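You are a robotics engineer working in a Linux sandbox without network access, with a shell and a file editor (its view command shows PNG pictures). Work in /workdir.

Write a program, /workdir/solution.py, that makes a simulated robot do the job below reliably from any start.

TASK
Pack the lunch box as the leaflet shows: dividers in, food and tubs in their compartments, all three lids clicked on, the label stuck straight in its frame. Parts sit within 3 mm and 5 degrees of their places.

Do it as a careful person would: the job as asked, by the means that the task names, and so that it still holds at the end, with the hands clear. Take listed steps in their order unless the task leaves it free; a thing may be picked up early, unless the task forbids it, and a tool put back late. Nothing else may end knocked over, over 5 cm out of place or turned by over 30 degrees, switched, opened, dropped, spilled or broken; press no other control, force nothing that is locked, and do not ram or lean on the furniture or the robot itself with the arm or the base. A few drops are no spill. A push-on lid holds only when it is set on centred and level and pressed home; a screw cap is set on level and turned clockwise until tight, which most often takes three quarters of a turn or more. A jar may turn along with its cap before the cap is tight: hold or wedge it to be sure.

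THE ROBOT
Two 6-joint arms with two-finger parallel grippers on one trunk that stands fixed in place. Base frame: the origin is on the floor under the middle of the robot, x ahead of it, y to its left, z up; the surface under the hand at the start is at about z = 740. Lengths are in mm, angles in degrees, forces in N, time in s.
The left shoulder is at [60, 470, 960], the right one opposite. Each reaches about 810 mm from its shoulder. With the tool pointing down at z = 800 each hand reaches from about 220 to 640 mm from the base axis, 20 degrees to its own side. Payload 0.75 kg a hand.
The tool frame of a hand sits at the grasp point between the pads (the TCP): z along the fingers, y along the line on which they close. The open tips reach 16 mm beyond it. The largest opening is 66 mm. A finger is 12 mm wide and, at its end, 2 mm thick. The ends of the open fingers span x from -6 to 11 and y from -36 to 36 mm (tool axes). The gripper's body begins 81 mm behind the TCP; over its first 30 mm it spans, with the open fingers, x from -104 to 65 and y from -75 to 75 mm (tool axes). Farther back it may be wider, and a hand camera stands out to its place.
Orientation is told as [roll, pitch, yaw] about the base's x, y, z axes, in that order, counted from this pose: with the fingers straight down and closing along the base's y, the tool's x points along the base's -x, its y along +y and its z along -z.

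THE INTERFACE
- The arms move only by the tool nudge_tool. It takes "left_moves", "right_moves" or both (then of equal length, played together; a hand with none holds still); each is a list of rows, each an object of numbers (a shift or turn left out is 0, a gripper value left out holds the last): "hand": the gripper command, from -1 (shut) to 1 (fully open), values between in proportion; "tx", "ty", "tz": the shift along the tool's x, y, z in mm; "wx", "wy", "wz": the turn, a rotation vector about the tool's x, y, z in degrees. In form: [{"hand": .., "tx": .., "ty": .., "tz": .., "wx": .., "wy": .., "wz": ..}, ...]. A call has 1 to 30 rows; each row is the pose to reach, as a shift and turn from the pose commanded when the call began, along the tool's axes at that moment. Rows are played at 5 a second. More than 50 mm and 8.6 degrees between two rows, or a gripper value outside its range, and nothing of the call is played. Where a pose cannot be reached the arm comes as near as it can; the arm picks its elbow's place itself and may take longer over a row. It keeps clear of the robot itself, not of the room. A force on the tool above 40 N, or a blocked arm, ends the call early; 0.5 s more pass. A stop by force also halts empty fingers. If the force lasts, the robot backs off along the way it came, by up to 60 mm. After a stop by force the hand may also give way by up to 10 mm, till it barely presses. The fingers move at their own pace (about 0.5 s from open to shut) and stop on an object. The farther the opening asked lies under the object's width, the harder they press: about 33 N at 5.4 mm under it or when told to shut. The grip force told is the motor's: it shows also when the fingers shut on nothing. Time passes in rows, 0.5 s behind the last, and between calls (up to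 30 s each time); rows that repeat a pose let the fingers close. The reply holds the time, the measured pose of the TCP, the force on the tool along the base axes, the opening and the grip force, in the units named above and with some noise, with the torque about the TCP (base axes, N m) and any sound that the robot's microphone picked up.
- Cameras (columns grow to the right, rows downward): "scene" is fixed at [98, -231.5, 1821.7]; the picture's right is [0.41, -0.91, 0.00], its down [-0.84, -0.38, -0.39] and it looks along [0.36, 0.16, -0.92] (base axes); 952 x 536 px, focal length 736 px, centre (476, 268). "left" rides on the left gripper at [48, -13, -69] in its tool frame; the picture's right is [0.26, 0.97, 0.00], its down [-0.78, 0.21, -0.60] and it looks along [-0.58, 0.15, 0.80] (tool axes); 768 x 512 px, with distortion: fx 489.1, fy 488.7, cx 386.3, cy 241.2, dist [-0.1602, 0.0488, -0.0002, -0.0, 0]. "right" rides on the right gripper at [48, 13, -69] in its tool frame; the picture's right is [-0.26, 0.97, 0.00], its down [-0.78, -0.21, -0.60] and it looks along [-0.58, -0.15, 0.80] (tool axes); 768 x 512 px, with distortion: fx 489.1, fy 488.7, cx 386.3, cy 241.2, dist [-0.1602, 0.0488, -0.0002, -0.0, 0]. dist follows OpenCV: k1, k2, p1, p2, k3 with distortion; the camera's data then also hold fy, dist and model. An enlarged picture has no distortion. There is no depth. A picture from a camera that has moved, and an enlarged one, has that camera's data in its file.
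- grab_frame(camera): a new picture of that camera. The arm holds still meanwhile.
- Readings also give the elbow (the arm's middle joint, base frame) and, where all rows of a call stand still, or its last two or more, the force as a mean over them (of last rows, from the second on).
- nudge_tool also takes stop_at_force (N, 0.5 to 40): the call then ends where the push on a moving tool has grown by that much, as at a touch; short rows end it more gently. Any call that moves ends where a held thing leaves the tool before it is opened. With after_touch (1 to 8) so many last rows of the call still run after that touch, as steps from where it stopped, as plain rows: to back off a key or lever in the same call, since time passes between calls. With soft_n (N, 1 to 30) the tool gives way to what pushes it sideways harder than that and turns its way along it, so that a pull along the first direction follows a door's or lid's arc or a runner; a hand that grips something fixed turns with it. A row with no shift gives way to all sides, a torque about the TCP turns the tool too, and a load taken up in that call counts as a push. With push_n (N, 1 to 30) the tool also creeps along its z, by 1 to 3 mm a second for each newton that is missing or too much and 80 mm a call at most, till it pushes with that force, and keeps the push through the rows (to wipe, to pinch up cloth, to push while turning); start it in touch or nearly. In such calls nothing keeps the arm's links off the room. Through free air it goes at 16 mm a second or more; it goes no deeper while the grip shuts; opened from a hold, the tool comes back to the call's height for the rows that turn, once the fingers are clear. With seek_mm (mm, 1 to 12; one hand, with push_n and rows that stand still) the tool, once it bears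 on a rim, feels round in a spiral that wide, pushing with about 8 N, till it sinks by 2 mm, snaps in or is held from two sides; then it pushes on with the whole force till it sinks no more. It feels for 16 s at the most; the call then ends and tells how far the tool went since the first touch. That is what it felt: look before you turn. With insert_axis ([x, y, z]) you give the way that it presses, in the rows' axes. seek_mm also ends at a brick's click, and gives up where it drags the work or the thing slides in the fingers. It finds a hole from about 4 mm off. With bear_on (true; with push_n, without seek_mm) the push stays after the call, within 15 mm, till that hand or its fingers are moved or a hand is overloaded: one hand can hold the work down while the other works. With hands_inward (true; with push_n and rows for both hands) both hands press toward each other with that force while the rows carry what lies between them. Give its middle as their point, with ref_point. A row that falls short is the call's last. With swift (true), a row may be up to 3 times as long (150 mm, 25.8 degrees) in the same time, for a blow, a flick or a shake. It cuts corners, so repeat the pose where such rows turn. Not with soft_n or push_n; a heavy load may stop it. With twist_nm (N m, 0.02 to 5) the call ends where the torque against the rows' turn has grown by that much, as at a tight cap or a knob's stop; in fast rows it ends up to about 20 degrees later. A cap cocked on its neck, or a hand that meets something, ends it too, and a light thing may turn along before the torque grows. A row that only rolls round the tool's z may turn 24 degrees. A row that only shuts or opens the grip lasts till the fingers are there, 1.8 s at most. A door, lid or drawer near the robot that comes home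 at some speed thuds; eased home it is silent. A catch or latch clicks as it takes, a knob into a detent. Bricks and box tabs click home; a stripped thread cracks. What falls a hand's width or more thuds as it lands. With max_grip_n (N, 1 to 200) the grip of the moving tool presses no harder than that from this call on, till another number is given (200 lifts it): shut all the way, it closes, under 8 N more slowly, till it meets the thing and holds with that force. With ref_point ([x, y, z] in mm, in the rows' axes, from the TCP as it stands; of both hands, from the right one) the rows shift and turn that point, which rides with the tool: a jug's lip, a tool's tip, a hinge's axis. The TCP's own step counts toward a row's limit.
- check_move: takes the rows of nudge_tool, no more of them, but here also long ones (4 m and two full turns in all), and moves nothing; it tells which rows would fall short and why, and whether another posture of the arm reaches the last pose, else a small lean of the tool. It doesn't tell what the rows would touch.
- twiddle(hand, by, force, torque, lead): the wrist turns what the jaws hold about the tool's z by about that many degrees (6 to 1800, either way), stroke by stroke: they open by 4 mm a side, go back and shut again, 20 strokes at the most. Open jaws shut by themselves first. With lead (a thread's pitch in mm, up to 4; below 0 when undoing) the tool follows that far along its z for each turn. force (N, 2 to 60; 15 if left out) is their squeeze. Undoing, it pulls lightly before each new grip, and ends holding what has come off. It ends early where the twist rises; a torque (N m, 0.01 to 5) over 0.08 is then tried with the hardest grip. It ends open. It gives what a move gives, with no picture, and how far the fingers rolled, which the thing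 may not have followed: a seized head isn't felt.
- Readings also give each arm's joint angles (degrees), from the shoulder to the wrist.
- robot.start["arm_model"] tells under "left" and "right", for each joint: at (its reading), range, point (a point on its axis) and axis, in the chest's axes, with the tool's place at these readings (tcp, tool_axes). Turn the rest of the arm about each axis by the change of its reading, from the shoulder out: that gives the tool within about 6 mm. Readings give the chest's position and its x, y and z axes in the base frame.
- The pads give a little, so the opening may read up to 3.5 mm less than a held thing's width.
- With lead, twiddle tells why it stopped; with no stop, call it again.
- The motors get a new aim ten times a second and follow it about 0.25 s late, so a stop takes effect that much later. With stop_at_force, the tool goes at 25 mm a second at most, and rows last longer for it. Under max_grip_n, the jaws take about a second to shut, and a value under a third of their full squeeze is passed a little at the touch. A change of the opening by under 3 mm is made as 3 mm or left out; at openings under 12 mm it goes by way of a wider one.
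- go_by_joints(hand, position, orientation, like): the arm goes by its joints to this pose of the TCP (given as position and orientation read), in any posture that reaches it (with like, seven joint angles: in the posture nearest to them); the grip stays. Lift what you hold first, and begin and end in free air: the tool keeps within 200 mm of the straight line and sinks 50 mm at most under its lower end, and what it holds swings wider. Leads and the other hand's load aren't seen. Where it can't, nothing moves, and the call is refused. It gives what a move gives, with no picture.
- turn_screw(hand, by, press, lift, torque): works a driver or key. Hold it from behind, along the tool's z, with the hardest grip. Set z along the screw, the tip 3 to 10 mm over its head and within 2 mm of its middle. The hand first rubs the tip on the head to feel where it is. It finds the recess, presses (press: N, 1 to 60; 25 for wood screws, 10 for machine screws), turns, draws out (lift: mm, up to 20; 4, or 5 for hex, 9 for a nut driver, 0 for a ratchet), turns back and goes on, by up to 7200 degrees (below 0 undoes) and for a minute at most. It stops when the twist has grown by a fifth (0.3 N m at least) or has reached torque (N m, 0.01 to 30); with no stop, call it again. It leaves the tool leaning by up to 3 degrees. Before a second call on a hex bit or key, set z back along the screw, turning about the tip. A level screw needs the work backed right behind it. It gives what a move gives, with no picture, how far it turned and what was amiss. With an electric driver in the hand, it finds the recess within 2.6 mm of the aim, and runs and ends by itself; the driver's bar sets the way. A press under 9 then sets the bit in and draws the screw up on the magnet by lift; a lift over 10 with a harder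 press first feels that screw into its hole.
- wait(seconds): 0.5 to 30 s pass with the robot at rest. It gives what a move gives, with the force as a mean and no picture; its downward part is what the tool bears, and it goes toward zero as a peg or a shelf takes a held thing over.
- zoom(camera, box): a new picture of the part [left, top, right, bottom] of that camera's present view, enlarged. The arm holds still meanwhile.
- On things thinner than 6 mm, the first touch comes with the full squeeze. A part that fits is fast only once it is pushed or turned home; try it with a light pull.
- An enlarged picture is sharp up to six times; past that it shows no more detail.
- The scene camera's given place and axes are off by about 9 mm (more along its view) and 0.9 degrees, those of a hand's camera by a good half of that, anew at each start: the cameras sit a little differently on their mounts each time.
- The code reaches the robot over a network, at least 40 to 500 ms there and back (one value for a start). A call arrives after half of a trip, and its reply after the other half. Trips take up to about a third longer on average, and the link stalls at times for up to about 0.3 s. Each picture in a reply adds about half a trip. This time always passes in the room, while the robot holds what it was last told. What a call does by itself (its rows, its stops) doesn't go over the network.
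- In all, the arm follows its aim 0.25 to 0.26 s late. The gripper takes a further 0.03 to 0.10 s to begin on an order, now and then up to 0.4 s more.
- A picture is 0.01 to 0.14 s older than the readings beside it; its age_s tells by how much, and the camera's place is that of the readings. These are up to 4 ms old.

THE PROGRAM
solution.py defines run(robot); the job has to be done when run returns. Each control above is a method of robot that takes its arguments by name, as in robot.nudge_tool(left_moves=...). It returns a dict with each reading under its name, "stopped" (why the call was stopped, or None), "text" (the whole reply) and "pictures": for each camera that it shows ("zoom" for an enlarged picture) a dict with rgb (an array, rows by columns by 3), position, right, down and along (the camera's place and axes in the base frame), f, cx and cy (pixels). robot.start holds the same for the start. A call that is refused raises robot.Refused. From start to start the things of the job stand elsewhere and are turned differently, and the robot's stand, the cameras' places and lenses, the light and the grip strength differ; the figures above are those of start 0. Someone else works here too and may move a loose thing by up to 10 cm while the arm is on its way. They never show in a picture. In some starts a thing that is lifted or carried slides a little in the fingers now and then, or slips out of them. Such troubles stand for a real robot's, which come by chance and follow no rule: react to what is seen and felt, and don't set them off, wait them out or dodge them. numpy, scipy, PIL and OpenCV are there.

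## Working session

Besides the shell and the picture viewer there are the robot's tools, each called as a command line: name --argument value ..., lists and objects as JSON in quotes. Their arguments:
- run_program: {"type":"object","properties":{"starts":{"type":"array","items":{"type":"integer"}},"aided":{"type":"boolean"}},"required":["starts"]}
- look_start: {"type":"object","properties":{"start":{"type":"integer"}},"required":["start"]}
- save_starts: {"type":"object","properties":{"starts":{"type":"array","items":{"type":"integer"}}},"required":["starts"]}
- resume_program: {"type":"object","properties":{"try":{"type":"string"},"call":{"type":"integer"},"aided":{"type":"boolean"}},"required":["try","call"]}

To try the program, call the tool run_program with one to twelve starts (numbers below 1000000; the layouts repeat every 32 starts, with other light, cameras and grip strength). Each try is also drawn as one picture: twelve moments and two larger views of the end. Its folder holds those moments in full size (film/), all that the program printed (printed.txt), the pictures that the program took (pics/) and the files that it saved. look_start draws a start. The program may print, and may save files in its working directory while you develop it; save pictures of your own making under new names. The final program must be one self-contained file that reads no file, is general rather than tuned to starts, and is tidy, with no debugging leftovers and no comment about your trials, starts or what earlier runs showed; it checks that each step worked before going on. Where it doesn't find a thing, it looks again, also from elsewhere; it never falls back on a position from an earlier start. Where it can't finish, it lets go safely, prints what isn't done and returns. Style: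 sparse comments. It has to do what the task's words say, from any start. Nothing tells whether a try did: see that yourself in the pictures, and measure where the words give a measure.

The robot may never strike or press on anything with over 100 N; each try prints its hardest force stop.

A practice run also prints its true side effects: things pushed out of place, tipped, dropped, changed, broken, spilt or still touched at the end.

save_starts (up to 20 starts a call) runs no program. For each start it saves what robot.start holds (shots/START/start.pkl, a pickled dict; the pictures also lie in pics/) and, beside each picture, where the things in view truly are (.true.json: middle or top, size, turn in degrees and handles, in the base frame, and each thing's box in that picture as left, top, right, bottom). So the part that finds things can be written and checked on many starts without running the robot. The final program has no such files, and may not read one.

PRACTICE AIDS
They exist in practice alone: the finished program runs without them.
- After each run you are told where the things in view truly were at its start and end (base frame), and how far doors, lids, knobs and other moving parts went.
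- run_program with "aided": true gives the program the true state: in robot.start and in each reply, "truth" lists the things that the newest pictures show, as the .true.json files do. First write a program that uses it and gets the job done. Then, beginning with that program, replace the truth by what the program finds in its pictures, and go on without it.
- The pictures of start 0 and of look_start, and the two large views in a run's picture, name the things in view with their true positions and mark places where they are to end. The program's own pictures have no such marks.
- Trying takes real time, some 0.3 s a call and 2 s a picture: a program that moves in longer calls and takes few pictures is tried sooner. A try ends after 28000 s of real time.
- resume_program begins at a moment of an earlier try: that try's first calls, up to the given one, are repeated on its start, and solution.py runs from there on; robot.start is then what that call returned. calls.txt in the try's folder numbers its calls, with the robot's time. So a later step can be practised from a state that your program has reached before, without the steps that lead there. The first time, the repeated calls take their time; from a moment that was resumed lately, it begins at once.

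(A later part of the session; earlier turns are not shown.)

```bash
cd /workdir && cat src/40_things.py
```

```text
# ---------------------------------------------------------------- things

FLOOR = 4.0
TRAY = np.array([144.0, 84.5, 12.0])
HANDLES = (-78, 78)
LYING = np.array([6.0, 6.0, 0.01, 0.01, 0.01, 8.0])


def block(xs, ys, zs):
    return np.array(list(itertools.product(xs, ys, zs)), float)


def turned(*rings):
    return np.vstack([circle(radius, z, 48)[0] for radius, z in rings])


def lump(a, b, height, power, upright):
    """A superellipsoid."""
    ring = circle(1, 0, 48)[0]
    ring = ring / (np.abs(ring) ** power).sum(1, keepdims=True) ** (1 / power) * [a, b, 0]
    return np.vstack([ring * (1 - abs(t) ** upright) ** (1 / upright) + UP * (1 + t) * height / 2
                      for t in np.sin(np.linspace(-1.45, 1.45, 13))])


def silhouette(hull, eye, step):
    """The outline of a convex body, seen from a place."""
    middle = hull.mean(0)
    rays = unit(hull - eye)
    sight = unit(rays.mean(0))
    side = unit(np.cross(sight, [0.3, 0.9, 0.1]))
    flat = rays @ np.array([side, np.cross(sight, side)]).T * (norm(middle - eye) / np.maximum(rays @ sight, 0.1))[:, None]
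    order = cv2.convexHull(np.float32(flat), returnPoints=False).ravel()
    order = np.r_[order, order[0]]
    way = np.r_[0, np.cumsum(np.linalg.norm(np.diff(flat[order], axis=0), axis=1))]
    marks = np.arange(step / 2, way[-1], step)
    points = np.column_stack([np.interp(marks, way, hull[order, k]) for k in range(3)])
    along = unit(np.diff(hull[order], axis=0))[np.searchsorted(way, marks) - 1]
    outward = unit(np.cross(along, points - eye))
    outward *= np.sign(((points - middle) * outward).sum(1))[:, None]
    return np.stack([points, outward, np.cross(unit(points - eye), outward)])


class Kind:
    """A convex shape that stands on its origin and is gripped across its y.

    colour: red against the table's brightness, green over red and blue over red, then how far each of these and its
    mottling may stray. channels: the mix of colours in which it
    is brighter than its ground, by at least contrast. marks: edges to use in place of its silhouette. rough: how far
    its true outline strays, in mm. width: the opening that the fingers read on it.
    """

    def __init__(self, name, hull, colour=None, channels=(0, 0, -1), contrast=0.2, marks=None, rough=1.0,
                 round=False, squeeze=200.0, hold=14.0, width=2.0):
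        self.name, self.hull, self.colour, self.channels, self.contrast = name, hull, colour, channels, contrast
        self.marks, self.rough, self.round, self.squeeze, self.hold = marks, rough, round, squeeze, hold
        self.half, self.height = np.ptp(hull[:, :2], axis=0) / 2, hull[:, 2].max()
        self.corner = 0.0 if len(hull) == 8 else self.half[1] * (1.0 if round else 0.6)
        self.level = self.height / 2 if marks is None else marks[0, 0, 2]
        self.boxed, self.width = self, width

    def outline(self, pose, eye):
        """In the thing's own axes."""
        if self.marks is not None:
            return self.marks
        return silhouette(self.hull, pose.inv()(eye), 1.0 + self.half[0] / 60)

    def image(self, rgb, brightness):
        return rgb @ np.float32(self.channels) / np.float32(brightness * self.contrast)

    def traced(self, view, pose):
        """The pose nearby at which the outline lies on the picture's edges, or None."""
        pose, fitting, visible = fit_pose(self, pose, [view], reach=2.5)
        dbg("      traced", self.name, pose.p, "%.1f fit %.2f vis %.2f like %.2f" % (pose.yaw, fitting, visible, self.likeness(view, pose)), truth_of("", pose.p))
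        needed = 0.8 if self is LABEL or self is BIG_LID and pose.p[2] < TABLE + 10 else 0.3 + 0.3 / self.rough ** 2
        return pose if fitting > needed and visible > 0.2 else None

    def likeness(self, view, pose):
        """How well the colour at a pose suits this kind, from 0 to 1."""
        ring = circle(1, 0, 16)[0] * np.r_[self.half, 0]
        points = pose(np.vstack([ring * part for part in (0.5, 0.6, 0.7)]) + UP * 0.85 * self.height)
        uv = view.project(points[view.shows(points)])
        if self.colour is None or len(uv) < 8:
            return float(self.colour is None)
        colours = np.array([view.sample(view.rgb[..., k], uv) for k in range(3)]) + 3
        r, g, b = np.median(colours, 1)
        mottle = np.divide(*np.percentile(colours.sum(0), (85, 15)))
        miss = np.log(np.array([r / view.brightness, g / r, b / r, mottle]) / (*self.colour[0], 1)) / self.colour[1]
        return float(np.exp(-0.5 * miss @ miss))


class Divider(Kind):
    """Known by its bright top face and its ends."""

    def __init__(self, name, length):
        a = length / 2
        super().__init__(name, block((-a, a), (-1.5, 1.5), (0, 40)), ((0.6, 0.39, 0.23), (0.6, 0.35, 0.6, 9)), (1, -1, 0),
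                         0.1, rectangle(a, 1.5, 40, 0.7, 2.5), hold=28)

    def outline(self, pose, eye):
        sides = silhouette(self.hull, pose.inv()(eye), 1.5)
        return joined([self.marks, sides[:, (np.abs(sides[0, :, 0]) > self.half[0] - 0.01) & (sides[0, :, 2] > 5)]])

    def slid(self, view, pose, reach):
        """Its long edges fit anywhere along it. Returns the shift at which its ends fit too, how well, and the gain."""
        fits = [fit_pose(self, pose * Pose([x, 0, 0]), [view], [2, 1.5, 0.01, 0.01, 0.01, 0.7], 2.5)
                for x in sorted(range(-reach, reach + 1, 4), key=abs)]
        best, fitting, _ = max(fits, key=lambda fit: fit[1] - 0.002 * norm(fit[0].p - pose.p))
        return Pose([pose.inv()(best.p)[0], 0, 0]), fitting, fitting - fits[0][1]

    def traced(self, view, pose):
        pose = super().traced(view, pose)
        return pose and super().traced(view, pose * self.slid(view, pose, 24)[0])


class Crumbed(Kind):
    """Known by how vivid it is, which its shadow doesn't change."""

    def image(self, rgb, brightness):
        return vividness(rgb, 2, brightness) / 0.25

    def foot(self, view, pose):
        """Where a round one's foot points if it has tumbled, else None. The foot alone is free of crumbs."""
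        middle, scale = pose(UP * self.height / 2), view.pixels_per_mm(pose.p)
        body = np.float32(cv2.erode(np.uint8(self.image(view.rgb, view.brightness) > 1.6) * ~view.hidden, np.ones((5, 5))))

        def blurred(image, mm):
            return cv2.GaussianBlur(image * body, (0, 0), mm * scale) / (cv2.GaussianBlur(body, (0, 0), mm * scale) + 1e-3)

        level = np.log(view.rgb[..., :2].sum(2) + 20)
        grain = blurred(np.abs(blurred(level, 0.25) - blurred(level, 0.6)), 1.2)
        ways = unit(np.array([heading(137.5 * k) * np.sqrt(1 - z * z) + UP * z for k, z in enumerate(np.linspace(-1, 1, 1500))]))
        facing = ways @ unit(view.pose.p - middle)
        uv = view.project(middle + self.half[0] * ways)
        shown = (facing > 0.1) & (view.sample(body, uv, 0) > 0.99)
        if shown.sum() < 150:
            return None
        grain = view.sample(grain, uv[shown])
        smooth = np.clip(2 - 5 * grain / np.percentile(grain, 90), -1, 1) * facing[shown] ** 0.5
        scores = (ways @ ways[shown].T > 0.55) @ smooth / shown.sum()
        dbg("      foot", ways[scores.argmax()], "%.3f" % scores.max(), shown.sum())
        return ways[scores.argmax()] if scores.max() > 0.008 else None


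class Glazed(Kind):
    """Known from above by its upper half, since the lower one mirrors the ground."""

    def outline(self, pose, eye):
        eye = pose.inv()(eye)
        return silhouette(self.hull[self.hull[:, 2] > 0.51 * self.height * (unit(eye)[2] > 0.82)], eye, 1.5)


class ClearLid(Kind):
    """Its edges are bright or dark by what they mirror, so only their direction counts."""

    def outline(self, pose, eye):
        return joined([self.marks, silhouette(self.hull * 0.965, pose.inv()(eye), 1.5)])

    def traced(self, view, pose):
        down, across = np.gradient(cv2.GaussianBlur(self.image(view.rgb, view.brightness), (0, 0), 1.5))
        lines = np.dstack([down ** 2 - across ** 2, -2 * down * across]) / (down ** 2 + across ** 2 + 0.015)[..., None]
        lines = cv2.GaussianBlur(lines, (0, 0), 1.2) * ~view.hidden[..., None]
        points, _, along = placed(pose, self.outline(pose, view.pose.p))
        u, v = unit(view.project(points + along) - view.project(points)).T
        steps = np.arange(-12, 12.1, 0.75)
        shifts = block(steps, steps, range(-3, 4))
        met = cv2.remap(lines, np.float32(view.project(points + shifts[:, None])), None, cv2.INTER_LINEAR)
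        scores = (met * np.column_stack([u * u - v * v, 2 * u * v])).sum(2).mean(1)
        shift = shifts[scores.argmax()]
        dbg("      traced", shift, "%.2f of %.2f" % (scores.max(), view.shows(points + shift).mean()))
        return pose.shifted(shift * [1, 1, 0]) if scores.max() > 0.48 * max(0.4, view.shows(points + shift).mean()) else None


class Lidded(Kind):
    """A clear lid over the box, known by being cooler in colour than all round it."""

    def __init__(self, name, hull, hold):
        super().__init__(name, hull, rough=1.3, round=True, squeeze=12.0, hold=hold, width=55.2)
        self.level = self.height - 5.5

    def outline(self, pose, eye):
        return silhouette(self.hull[self.hull[:, 2] >= self.height - 11] * [0.96, 0.96, 1], pose.inv()(eye), 1.5)

    def image(self, rgb, brightness):
        return -vividness(rgb, 2, brightness) / 0.05


class Band(Kind):
    """The label's red band, without its lettering."""

    def image(self, rgb, brightness):
        return cv2.morphologyEx(vividness(rgb, 1, brightness), cv2.MORPH_CLOSE, np.ones((9, 9))).clip(0.15) / 0.25


def vividness(rgb, channel, brightness):
    return (rgb[..., 0] - rgb[..., channel]) / (rgb[..., 0] + rgb[..., channel] + np.float32(0.1 * brightness))


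LONG = Divider("long divider", 239)
SHORT = Divider("short divider", 170)
CROQUETTE = Crumbed("croquette", lump(34, 26.2, 28.5, 2.5, 2.8) + [0.6, -1.1, 0], ((1.11, 0.57, 0.19), (0.4, 0.25, 0.6, 2)),
                    rough=3, squeeze=4.0, width=43.2)
RIB = Glazed("rib", lump(31.1, 19.4, 29, 4.7, 3.9) + [0.2, 0.2, 0], ((0.44, 0.53, 0.49), (0.5, 0.4, 0.5, 3)),
             rough=2, squeeze=4.0, width=36.0)
BITE = Crumbed("chicken bite", lump(17.9, 17.9, 27, 2, 2.7), ((0.82, 0.48, 0.21), (0.4, 0.25, 0.6, 2)),
               rough=3, round=True, squeeze=4.0, width=31.8)
ROLL = Kind("rice roll", turned((18.5, 0), (18.5, 22)), ((1.38, 1, 1), (0.3, 0.1, 0.12, 1.5)), (0, 0, 1),
            marks=circle(17.7, 22, 80), round=True, squeeze=4.0, hold=15, width=32.5)
RADISH = Kind("radish tub", turned((22, 0), (25, 30)), ((1.45, 1.05, 0.94), (0.3, 0.1, 0.2, 0.3)), (0, 1, -1), 0.08,
              circle(24.8, 30, 100), round=True, squeeze=8.0, hold=22, width=47.5)
SAUCE = Kind("sauce tub", RADISH.hull, ((0.64, 0.36, 0.28), (0.5, 0.35, 0.5, 1)), (1, -0.5, -0.5), 0.1,
             RADISH.marks, round=True, squeeze=8.0, hold=22, width=47.5)
TUB_LID = ClearLid("tub lid", turned((29, 0), (29, 11)), ((1.03, 1, 1), (0.25, 0.06, 0.08, 0.2)), (0.33, 0.34, 0.33), 0.03,
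                   circle(25.7, 10.5, 100), rough=1.3, round=True, squeeze=12.0, hold=7, width=55.2)
TUB_LID.boxed = Lidded("tub lid", TUB_LID.hull, TUB_LID.hold)
CAPPED_TUB = Lidded("closed tub", turned((22, 0), (29, 24), (29, 35)), 31)
BIG_LID = Kind("big lid", block((-127, 127), (-92.5, 92.5), (0, 12)), None, (0, 0.3, 0.7), 0.12, frame_marks(32.3, 42.3, 12),
               hold=22.5, width=13.1)
LABEL = Kind("label", block((-25, 25), (-35, 35), (0, 0.2)), ((1.43, 1, 1), (0.35, 0.12, 0.15, 9)), (1, 0, 0),
             marks=rectangle(25, 35, 0, 1.5, 1.5))
BAND = Band("band", block((-25, 25), (-8.55, 8.55), (0, 0.2)), marks=rectangle(25, 8.55, 0, 1, 1))
CLOSED_BOX = Kind("box", block((-127, 127), (-92.5, 92.5), (0, 53.5)), None, BIG_LID.channels, BIG_LID.contrast,
                  frame_marks(32.3, 42.3, 53.5))
LUNCH_BOX = Kind("box", block((-123, 123), (-88.5, 88.5), (0, 50)), None, (0.33, 0.34, 0.33), 0.12, RIM_LINE)


class Thing:
    """Its place is in the box's axes; so is its seat, once it lies in the box."""

    def __init__(self, kind, x=0.0, y=0.0, z=FLOOR, yaw=0.0):
        self.kind, self.place = kind, standing(x, y, z, yaw)
        self.box = self.seat = self.last = self.foot = None
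        self.tries = self.placings = self.dips = self.falls = self.limit = 0

    @property
    def pose(self):
        return self.box.pose * self.seat if self.box else self.seat

    @property
    def slotted(self):
        return bool(self.box) and isinstance(self.kind, Divider)

    @property
    def look(self):
        return self.kind.boxed if self.box else self.kind

    def put(self, pose, box=None):
        self.box, self.seat = box, box.pose.inv() * pose if box else pose

    def lose(self, where=None):
        self.last = self.pose if where is None else Pose(where, (self.pose or self.last).R)
        self.put(None)

    def shown(self, view):
        """The share of its outline that a view shows."""
        return view.shows(self.pose(self.look.outline(self.pose, view.pose.p)[0])).mean()

    def miss(self):
        """How far it lies from its place, in mm and in degrees."""
        if not self.box:
            return np.inf, np.inf
        shift, turn = norm((self.seat.p - self.place.p)[:2]), abs(wrap(self.seat.yaw - self.place.yaw, 180))
        if self.foot is not None:
            return shift, 90
        return (0, 0) if self.slotted and shift < 2.8 and turn < 1 else (shift, turn * (not self.kind.round))


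def search(view, kind, centre, half, floor, yaw=0.0, turn=90.0, expected=False):
    """Likely poses of a thing that stands within a rectangle of the table, each with a score of at most 1.

    Where the thing is expected, its colour counts for less and nearness to the middle for a little.
    """
    step, found, eye = 1.5, [], view.pose.p
    half = np.broadcast_to(half, 2)
    counts = np.ceil(half / 90).astype(int)
    tile = half / counts
    reach = int(norm(kind.half) / step) + 16
    yaws = [0] if kind.round else yaw + np.linspace(-turn, turn, 2 * int(turn * kind.half.max() / kind.rough / 130) + 3)
    image = kind.image(view.rgb, view.brightness)
    # Squaring a direction makes it the same as its opposite.
    power = 2 if isinstance(kind, ClearLid) else 1
    for index in itertools.product(*map(range, counts)):
        middle = np.r_[centre[:2] - half + (2 * np.array(index) + 1) * tile, floor + kind.level]
        top, seen, grid = view.flat(image, middle[:2], tile + reach * step, middle[2], step)
        seen = np.float32(cv2.erode(seen.view(np.uint8), np.ones((3, 3))))
        if not seen.any():
            continue
        blur = max(0.8, 0.6 * kind.rough)
        slope = np.dstack(np.gradient(cv2.GaussianBlur(top, (0, 0), blur))) @ np.complex64([1, 1j])
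        slope = (slope / (np.abs(slope) + 0.2 / blur)) ** power * seen
        best, best_yaw = np.zeros(top.shape), np.zeros(top.shape)
        for angle in yaws:
            pose = standing(*middle[:2], floor, angle)
            outline = placed(pose, kind.outline(pose, eye))
            points, beside, ahead = (eye + (p - eye) * (middle[2] - eye[2]) / (p[:, 2:] - eye[2])
                                     for p in (outline[0], outline[0] + outline[1], outline[0] + outline[2]))
            outward = np.cross(unit(ahead - points), UP)
            inward = (outward @ [1, 1j, 0] * np.sign(((points - beside) * outward).sum(1))) ** power
            ends = np.abs(outline[1] @ pose.R[:, 0]) > 0.5
            weight = (1 + ends * len(ends) / max(1, ends.sum()) * isinstance(kind, Divider))
            kernel = np.zeros((3, 2 * reach + 1, 2 * reach + 1), np.float32)
            cells = tuple(np.clip(np.round((points - middle)[:, :2] / step).astype(int) + reach, 0, 2 * reach).T)
            for layer, values in zip(kernel, (inward.real, inward.imag, 1)):
                np.add.at(layer, cells, values * weight / weight.sum())
            score = cv2.filter2D(slope.real.copy(), -1, kernel[0]) + cv2.filter2D(slope.imag.copy(), -1, kernel[1])
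            score /= np.sqrt(np.maximum(cv2.filter2D(seen, -1, kernel[2]), 0.2))
            best_yaw[score > best] = angle
            best = np.maximum(best, score)
        best -= 0.05 * expected * (((grid - middle)[..., :2] / tile) ** 2).sum(-1)
        peaks = (best == cv2.dilate(best, np.ones((7, 7)))) & (best > 0.15)
        for i, j in np.argwhere(peaks[reach:-reach, reach:-reach]) + reach:
            pose = standing(*grid[i, j, :2], floor, best_yaw[i, j])
            found.append((best[i, j] * max(0.35 * expected, kind.likeness(view, pose)) ** 0.5, pose))
    return sorted(found, key=lambda entry: -entry[0])


def fit_pose(kind, pose, views, sigma=LYING, reach=5.0, pivot=None):
    """Lays a thing's outline on the pictures; sigma is in the axes of the pivot, or else the thing's own.

    Returns the pose, the share of the outline in sight that lies on an edge, and the share in sight.
    """
    pivot = pivot or pose
    rest = pivot.inv() * pose

    def moved(x):
        return pivot * Pose(x[:3], rot(x[3:6])) * rest

    def grown(outline, x):
        return placed(moved(x), np.stack([outline[0] + x[6] * outline[1], outline[1], outline[2]]))

    scale = max(view.pixels_per_mm(pose.p) for view in views)
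    images = [cv2.GaussianBlur(kind.image(view.rgb, view.brightness), (0, 0), max(0.5, 0.2 * kind.rough * scale))
              for view in views]
    sigma = np.r_[sigma[:3], np.multiply(sigma[3:], 0.001 if kind.round else 1), 0.1 * kind.rough]
    x, least = np.zeros(7), 0.3 / max(1.0, 0.25 * kind.rough * scale)
    for mm in (reach, max(reach / 2, kind.rough), kind.rough, kind.rough):
        outlines = [kind.outline(moved(x), view.pose.p) for view in views]
        parts = [(view, image, least, lambda y, outline=outline: grown(outline, y))
                 for view, image, outline in zip(views, images, outlines)]
        x, _, hits, in_sight = fit_edges(parts, sigma, [max(2.0, round(mm * scale))], x, max(0.6, 0.6 * (kind.rough - 1) * scale))
    dbg('      fit', kind.name, x, hits, in_sight) if globals().get('VERBOSE') else 0
    return moved(x), hits / max(in_sight, 10), in_sight / sum(outline.shape[1] for outline in outlines)
```

```bash
cd /workdir && cat src/60_cell.py
```

```text
# ---------------------------------------------------------------- seeing and moving

# Where to look first: the middle and half size of a part of the table, counted from the box.
ZONES = [((235, 0), (115, 250), (LONG, SHORT)), ((-40, 365), (150, 195), (CROQUETTE, RIB, BITE, ROLL)),
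         ((195, 210), (225, 135), (SAUCE, RADISH, TUB_LID)), ((215, 445), (205, 125), (SAUCE, RADISH, TUB_LID)),
         ((85, -295), (200, 120), (LABEL, BIG_LID))]
CARRY = TABLE + 64
FLOORS = {LONG: 6.0, SHORT: 6.0, CROQUETTE: FLOOR, RIB: FLOOR, BITE: FLOOR, ROLL: FLOOR, LABEL: 75.5}


class Cell:
    """The robot with its calibrated cameras, and what it knows of the things."""

    def __init__(self, robot, things):
        self.robot, self.things = robot, things
        self.right, self.left = self.arms = [Arm(robot, "right"), Arm(robot, "left")]
        self.scene_pose = told_pose(robot.start["pictures"]["scene"])
        self.scene_white = np.ones(3)
        self.wide = self.home = self.tray = None
        self.box = Thing(LUNCH_BOX)
        self.fixtures, self.leaflet = [], []

    def of_kind(self, *kinds):
        return [thing for thing in self.things if thing.kind in kinds]

    def solids(self, *without):
        solids = self.fixtures + [PLATFORM]
        if self.box.kind is CLOSED_BOX:
            solids += [solid_of(CLOSED_BOX, self.box.pose)]
            solids += [Solid(self.box.pose * Pose([x, 0, CLOSED_BOX.height]), 7, 38, 16) for x in HANDLES]
        elif self.box.pose:
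            solids += walls(self.box.pose, *BOX, 3)
        if self.tray:
            solids += walls(self.tray, *TRAY, 5)
        return solids + [solid_of(thing.kind, thing.pose) for thing in self.things if thing.pose and thing not in without]

    def route(self, arm, start, end, points, load):
        """A way by the joints that keeps these points of the tool clear of everything."""
        solids = self.solids(load) + [Solid(standing(0, 0, 0), 2000, 2000, TABLE)]
        if self.box.pose:
            solids.append(solid_of(LUNCH_BOX, self.box.pose))
        needed = clearance([arm.forward(start), arm.forward(end)], points, solids, 22.0).min() - 2
        for lift in (0, 1.5, 3, 5, 8, 12, 18, 26):
            path = arm.arc(start, end, lift)
            between = [(p + q) / 2 for p, q in zip([start] + path, path)]
            if clearance([arm.forward(q) for q in path + between], points, solids).min() >= needed:
                break
        return path

    def aloft(self, arm, q, points, level):
        """The posture above q in which these points of the tool clear a level, drawn in as far as that takes."""
        pose = arm.forward(q)
        rise = level - pose(points)[:, 2].min()
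        if rise < 3:
            return q
        inward = unit((arm.shoulder - pose.p) * [1, 1, 0])
        for back in range(0, 200, 3):
            high = arm.joints(pose.up(rise).shifted(inward * back), q, 2, 1)
            if high is not None:
                return high
        raise Failed("the %s hand can't rise" % arm.side)

    def upright(self, arm, start, via, end):
        """A straight way between two postures, by way of a third if that lies off it."""
        a, b, c = (arm.forward(q) for q in (start, via, end))
        if norm(np.cross(b.p - a.p, unit(c.p - a.p))) < 1:
            return arm.line(c, 95, start)
        return arm.line(b, 95, start) + arm.line(c, 95, via)

    def travel(self, arm, goal, load=None, held=None, gap=None, level=CARRY):
        """Rises, goes by the joints and comes down on a pose or posture; held is the load's pose in tool axes."""
        end = arm.joints(goal, None, 1, 1) if isinstance(goal, Pose) else goal
        if end is None:
            raise OutOfReach(arm)
        points = hand_points(round(max(arm.gap, arm.width, gap or 0)))
        if load:
            points = np.vstack([points, held(surface(load.kind))])
        (clear, first), (ready, last) = ((self.aloft(arm, q, points, CARRY), self.aloft(arm, q, points, level))
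                                         for q in (arm.q, end))
        rise, way = self.upright(arm, arm.q, clear, first), self.route(arm, first, last, points, load)
        far = [q for q in way if norm(arm.forward(q).p - arm.forward(last).p) > 110]
        done = True
        # Rows are relative, so a long way ends well off its aim unless its last part starts from new readings.
        if len(far) > 4 and goal is not end:
            done = arm.track(rise + self.route(arm, first, far[-1], points, load), gap)
            dbg("      way", arm.forward(far[-1]).to(arm.pose))
            rise, way = [], self.route(arm, arm.q, last, points, load)
        descent = self.upright(arm, last, ready, end) if last is not end else []
        if not (done and arm.track(rise + way + descent, gap)) or norm(arm.pose.p - arm.forward(end).p) > 30:
            raise Mishap("the %s hand was stopped on its way" % arm.side)
        dbg("      came", arm.forward(end).to(arm.pose)) if goal is not end else 0

    def park(self, arm, posture=READY):
        arm.offset = arm.calibrated
        for _ in range(3):
            if np.abs(arm.q - posture).max() < 4:
                return
            try:
                self.travel(arm, posture, level=CARRY + 15)
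            except Mishap as mishap:
                dbg("   mishap", mishap)
                continue

    def masked(self, view, own=None):
        for arm in self.arms:
            for part in arm_parts(arm, arm.q)[:4 if arm is own else None]:
                view.hide(part, 5 if own else 4 * view.pixels_per_mm(part[0]))
        if not own:
            dark = cv2.morphologyEx(np.uint8(view.rgb.max(2) < 0.62 * view.brightness), cv2.MORPH_CLOSE, np.ones((11, 11)))
            view.hidden &= cv2.dilate(dark, np.ones((7, 7))) > 0
        return view

    def covering(self, arm, q):
        """The share of the big lid's frame that the arm would hide from the scene camera."""
        frame, covered = self.wide.project(self.box.pose.up(55)(BIG_LID.marks[0, ::12]), self.scene_pose), set()
        for part in arm_parts(arm, q):
            hull = cv2.convexHull(np.float32(self.wide.project(part, self.scene_pose)))
            covered |= {k for k, uv in enumerate(frame) if cv2.pointPolygonTest(hull, tuple(uv), False) > 0}
        return len(covered) / len(frame)

    def scene(self, centre=None, half=None):
        """The scene camera's view, enlarged round a place if one is given."""
        if centre is not None:
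            a, b = np.broadcast_to(half, 2)
            uv = self.wide.project(block((-a, a), (-b, b), (0, 60)) + np.r_[centre[:2], TABLE], self.scene_pose)
            uv = np.clip(uv, 0, self.wide.size)
            if np.ptp(uv, axis=0).min() > 20:
                reply = self.robot.zoom(camera="scene", box=[int(v) for v in np.r_[uv.min(0), uv.max(0)]])
                view = View(reply["pictures"]["zoom"], self.scene_pose, self.scene_white)
                return self.masked(view)
        self.wide = View(self.robot.grab_frame(camera="scene")["pictures"]["scene"], self.scene_pose, self.scene_white)
        return self.masked(self.wide)

    def glance(self, arm):
        picture = arm.picture()
        return self.masked(View(picture, arm.pose * arm.mount, arm.white), arm)

    def trimmed_glance(self, arm, *covers):
        """A glance, after which the arm's offsets suit its present posture by what it sees of the rim and the dividers."""
        view = self.glance(arm)
        blocked, start = view.hidden.copy(), view.pose
        for points in covers:
            view.hide(points, 10)
        red, grey = (cv2.GaussianBlur(image, (0, 0), 1.0) for image in
                     (vividness(view.rgb, 1, view.brightness) / 0.3, view.grey / (0.08 * view.brightness)))
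        marks = [(grey, rim_outline(self.box.pose, start.p))]
        for thing in self.things:
            if thing.slotted:
                edges = silhouette(thing.kind.hull, thing.pose.inv()(start.p), 3.0)
                marks.append((red, placed(thing.pose, edges[:, edges[0, :, 2] > 30])))
            elif thing.box:
                view.hide(thing.pose(thing.kind.hull), 8)
        parts = [(view, image, 0.25, lambda y, outline=outline: placed(start * (arm.forward(arm.q + y) * arm.mount).inv(), outline))
                 for image, outline in marks]
        sigma = np.array([0.12, 0.1, 0.12, 0.25, 0.25, 0.25])
        x, _, hits, in_sight = fit_edges(parts, sigma, (20, 10, 5, 3), slack=2.0)
        dbg("   trim", arm.pose.to(arm.forward(arm.q + x)), hits, in_sight)
        if hits > max(25, 0.25 * in_sight) and norm(x / sigma) < 7:
            arm.offset = arm.offset + x
        view.pose, view.hidden = arm.pose * arm.mount, blocked
        return view

    def scene_on_box(self, box):
        """Where the scene camera is if the box stands as given, or None."""
        close = self.scene(box.p, 160).ridges(5, box.p, 0.15)
        rim, sigma = placed(box, RIM_LINE), [9, 9, 16, 0.5, 0.5, 0.7]
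        close.pose = best_shifts(close, close.grey, rim, 48, 3.0)[0]
        pose, _, hits, in_sight = fit_camera(close, close.grey, rim, 0.01, (12, 6, 3, 2, 2), sigma)
        dbg("   scene", self.scene_pose.to(pose), hits, in_sight)
        return pose if hits > 0.8 * max(in_sight, 200) else None

    def calibrate(self):
        for arm in self.arms:
            self.park(arm, ASIDE)
        for _ in range(4):
            box = find_box(self.scene())
            before = box and self.scene_on_box(box)
            if not before:
                continue
            self.scene_white = table_tint(self.wide, box)
            self.box.put(box)
            calibration, agreed = Calibration(self.arms, box), True
            for arm in self.arms:
                agreed = calibration.run(arm) and agreed
                self.park(arm, ASIDE)
            dbg("calibration", calibration.x, np.linalg.norm(calibration.errors(calibration.x), axis=1), calibration.apply(calibration.x), [a.play for a in self.arms])
            after = self.scene_on_box(box)
            rim = box(RIM[0])
            if agreed and after and np.abs((before.inv()(rim) - after.inv()(rim))[:, :2]).max() < 1.5:
                self.box.put(calibration.box)
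                self.home = calibration.box.p
                self.scene_pose = calibration.box * box.inv() * after
                return
        raise Failed("the cameras couldn't be calibrated on the box")

    def taken(self, kind, pose, by):
        """Whether another thing is known to stand there."""
        others = [thing for thing in self.things
                  if thing.pose and thing is not by and not thing.slotted and abs(thing.pose.p[2] - pose.p[2]) < 15]
        return any(Solid(thing.pose, *thing.kind.half, 100, thing.kind.corner).distance(pose.p + 20 * UP)
                   < max(10, kind.half[1] / 3) for thing in others)

    def sight(self, view, thing, candidates):
        """The first of a search's candidates that is free and fits the thing's outline, or None."""
        for score, pose in candidates[:8]:
            pose = score > 0.22 and not self.taken(thing.look, pose, thing) and thing.look.traced(view, pose)
            if pose:
                return pose
        return None

    def resight(self, view, thing, reach, turn):
        """Corrects the pose of a thing that stands about where it did. Returns whether it is seen."""
        pose = self.sight(view, thing, search(view, thing.look, thing.pose.p, reach, thing.pose.p[2], thing.pose.yaw, turn, True))
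        if pose:
            thing.put(Pose(pose.p, thing.pose.R) if thing.kind.round or not turn else pose, thing.box)
        return bool(pose)

    def resight_box(self, view, reach, turn, enough=0.78):
        """The same for the box, which is known by thin bright lines and more likely than not stands where it did."""
        kind, before = self.box.kind, self.box.pose
        view = view.ridges(5, before.p, 0.15 * (kind is LUNCH_BOX))
        guesses = [before] + [pose for _, pose in search(view, kind, before.p, reach, TABLE, before.yaw, turn)[:3]]
        fits = [fit_pose(kind, guess, [view], reach=2.5) for guess in guesses]
        pose, fitting, visible = max(fits, key=lambda fit: fit[1] * (fit[2] > 0.2) - norm(fit[0].p - before.p) / (20 * reach))
        dbg("      sight box", pose.p, "%.1f score 1 fit %.2f vis %.2f" % (pose.yaw, fitting, visible), truth_of("cream"))
        if fitting > 0.78 and visible > 0.2:
            self.box.put(standing(*pose.p[:2], TABLE, pose.yaw))
        return fitting > enough and visible > 0.2

    def box_view(self):
        return self.scene(self.box.pose.p, 105 + 35 * np.abs(self.box.pose.R[:2, 0]))

    def track_box(self):
        """A close view of the box; finds it anew if it has been moved."""
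        for attempt in range(4):
            view = self.box_view()
            if self.resight_box(view, 12, 4):
                return view
            for arm in self.arms * (attempt == 1):
                self.park(arm, ASIDE)
            self.resight_box(self.scene(self.box.pose.p, 260), 130, 50)
        raise Failed("the box isn't to be found")

    def floor_at(self, p):
        for pose, half in ((self.box.pose, BOX), (self.tray, TRAY)):
            if pose and (np.abs(pose.inv()(p))[:2] < half[:2]).all():
                return TABLE + FLOOR
        return TABLE

    def seek(self, view, thing, centre, half):
        """Looks for a lost thing in a view. Returns whether it is found."""
        kind, yaw = thing.kind, thing.last.yaw if thing.last else -90
        floor = TABLE + FLOORS.get(kind, 0.0) * (kind in (LONG, SHORT, LABEL))
        if kind is BIG_LID and norm(centre[:2] - self.box.pose.p[:2]) < 130:
            floor = TABLE + BOX[2] - 2.5
        pose = self.sight(view, thing, search(view, kind, centre, half, floor, yaw))
        if not pose:
            return False
        sight = pose(UP * kind.level) - view.pose.p
        pose = pose.shifted(sight * (max(floor, self.floor_at(pose.p)) - floor) / sight[2])
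        inside = (np.abs(self.box.pose.inv()(pose.p))[:2] < BOX[:2]).all()
        thing.put(pose, self.box if inside else None)
        return True

    def overlook(self, centre):
        """A hand camera's view of a place from well above, or None."""
        target, points = np.r_[centre[:2], TABLE], hand_points(OPENING)
        for pitch, arm in itertools.product((15, 0, -15), sorted(self.arms, key=lambda arm: norm(arm.shoulder - target))):
            R = rz(bearing(target - arm.shoulder)) @ ry(pitch) @ DOWNWARD
            tool = Pose(target - R @ arm.mount(340 * unit([0, -0.2, 1])), R)
            if reach_cost(arm, tool, 0) and clearance([tool], points, self.solids() + self.leaflet)[0] > 25:
                try:
                    self.travel(arm, tool, gap=OPENING)
                    return self.glance(arm)
                except Mishap:
                    return None
                finally:
                    self.park(arm)
        return None

    def lookouts(self, thing):
        """Views of where a thing was last seen and of where its kind is laid out, each with its rectangle of the table."""
        areas = [(thing.last.p[:2], np.array([130, 130]))] if thing.last else []
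        areas += [(self.home[:2] + shift, np.add(half, 60)) for shift, half, kinds in ZONES if thing.kind in kinds]
        for posture in (ASIDE, READY):
            for arm in self.arms:
                self.park(arm, posture)
            for centre, half in areas:
                yield self.scene(centre, half + thing.kind.half[0]), centre, half
        for centre, half in areas:
            for corner in itertools.product((-0.45, 0.45), repeat=2):
                yield self.overlook(centre + half * corner), centre + half * corner, 0.7 * half

    def find(self, thing):
        found = any(view and self.seek(view, thing, centre, half) for view, centre, half in self.lookouts(thing))
        for arm in self.arms:
            self.park(arm)
        if not found:
            raise Failed("the %s isn't to be found" % thing.kind.name)

    def update(self, thing):
        """Makes sure of where a loose thing and its neighbours stand."""
        centre = thing.pose.p
        view = self.scene(centre, 130)
        for other in self.things:
            if other.pose and not other.box and norm((other.pose.p - centre)[:2]) < 110:
                if other.shown(view) > 0.9 and not self.resight(view, other, 6, 4):
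                    other.lose()
        for other in self.things:
            if not other.pose:
                self.find(other)

    def survey(self):
        for shift, half, kinds in ZONES:
            centre, half = self.home[:2] + shift, np.array(half, float)
            view = self.scene(centre, half + 25)
            for kind in kinds:
                missing = [thing for thing in self.of_kind(kind) if not thing.pose]
                candidates = missing and search(view, kind, centre, half, TABLE + FLOORS.get(kind, 0.0), -90,
                                                30 if isinstance(kind, Divider) else 90)
                for thing in missing:
                    thing.put(self.sight(view, thing, candidates))
        self.furnish()

    def furnish(self):
        """Places the tray, the rack, the leaflet and the dispenser by the things that they hold."""
        food = [thing.pose.p[:2] for thing in self.of_kind(CROQUETTE, RIB, BITE, ROLL) if thing.pose]
        if len(food) > 4:
            centre, size, angle = cv2.minAreaRect(np.float32(food))
            self.tray = standing(*centre, TABLE, angle + 90 * (size[0] < size[1]))
        dividers = [thing.pose for thing in self.of_kind(LONG, SHORT) if thing.pose]
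        if dividers:
            middle = np.mean([pose.p for pose in dividers], 0)
            self.fixtures.append(Solid(standing(*middle[:2], TABLE, dividers[0].yaw), 72, 50, 17))
            back = max(pose.p[0] for pose in dividers) + 60
            self.leaflet = [Solid(Pose([back, middle[1], TABLE], ry(15)) * Pose([50, 0, 0]), 50, 270, 320)]
        label = self.of_kind(LABEL)[0]
        if label.pose:
            if label.pose.R[0, 1] < 0:
                label.put(label.pose * Pose(R=rz(180)))
            self.fixtures.append(Solid(label.pose * Pose([0, 53, TABLE - label.pose.p[2]]), 59, 55, 75))


def surface(kind):
    """Points on a thing's surface."""
    if len(kind.hull) > 8:
        return kind.hull[::2]
    return block(*(np.linspace(-h, h, int(h / 8) + 2) for h in kind.half), (0, kind.height))
```

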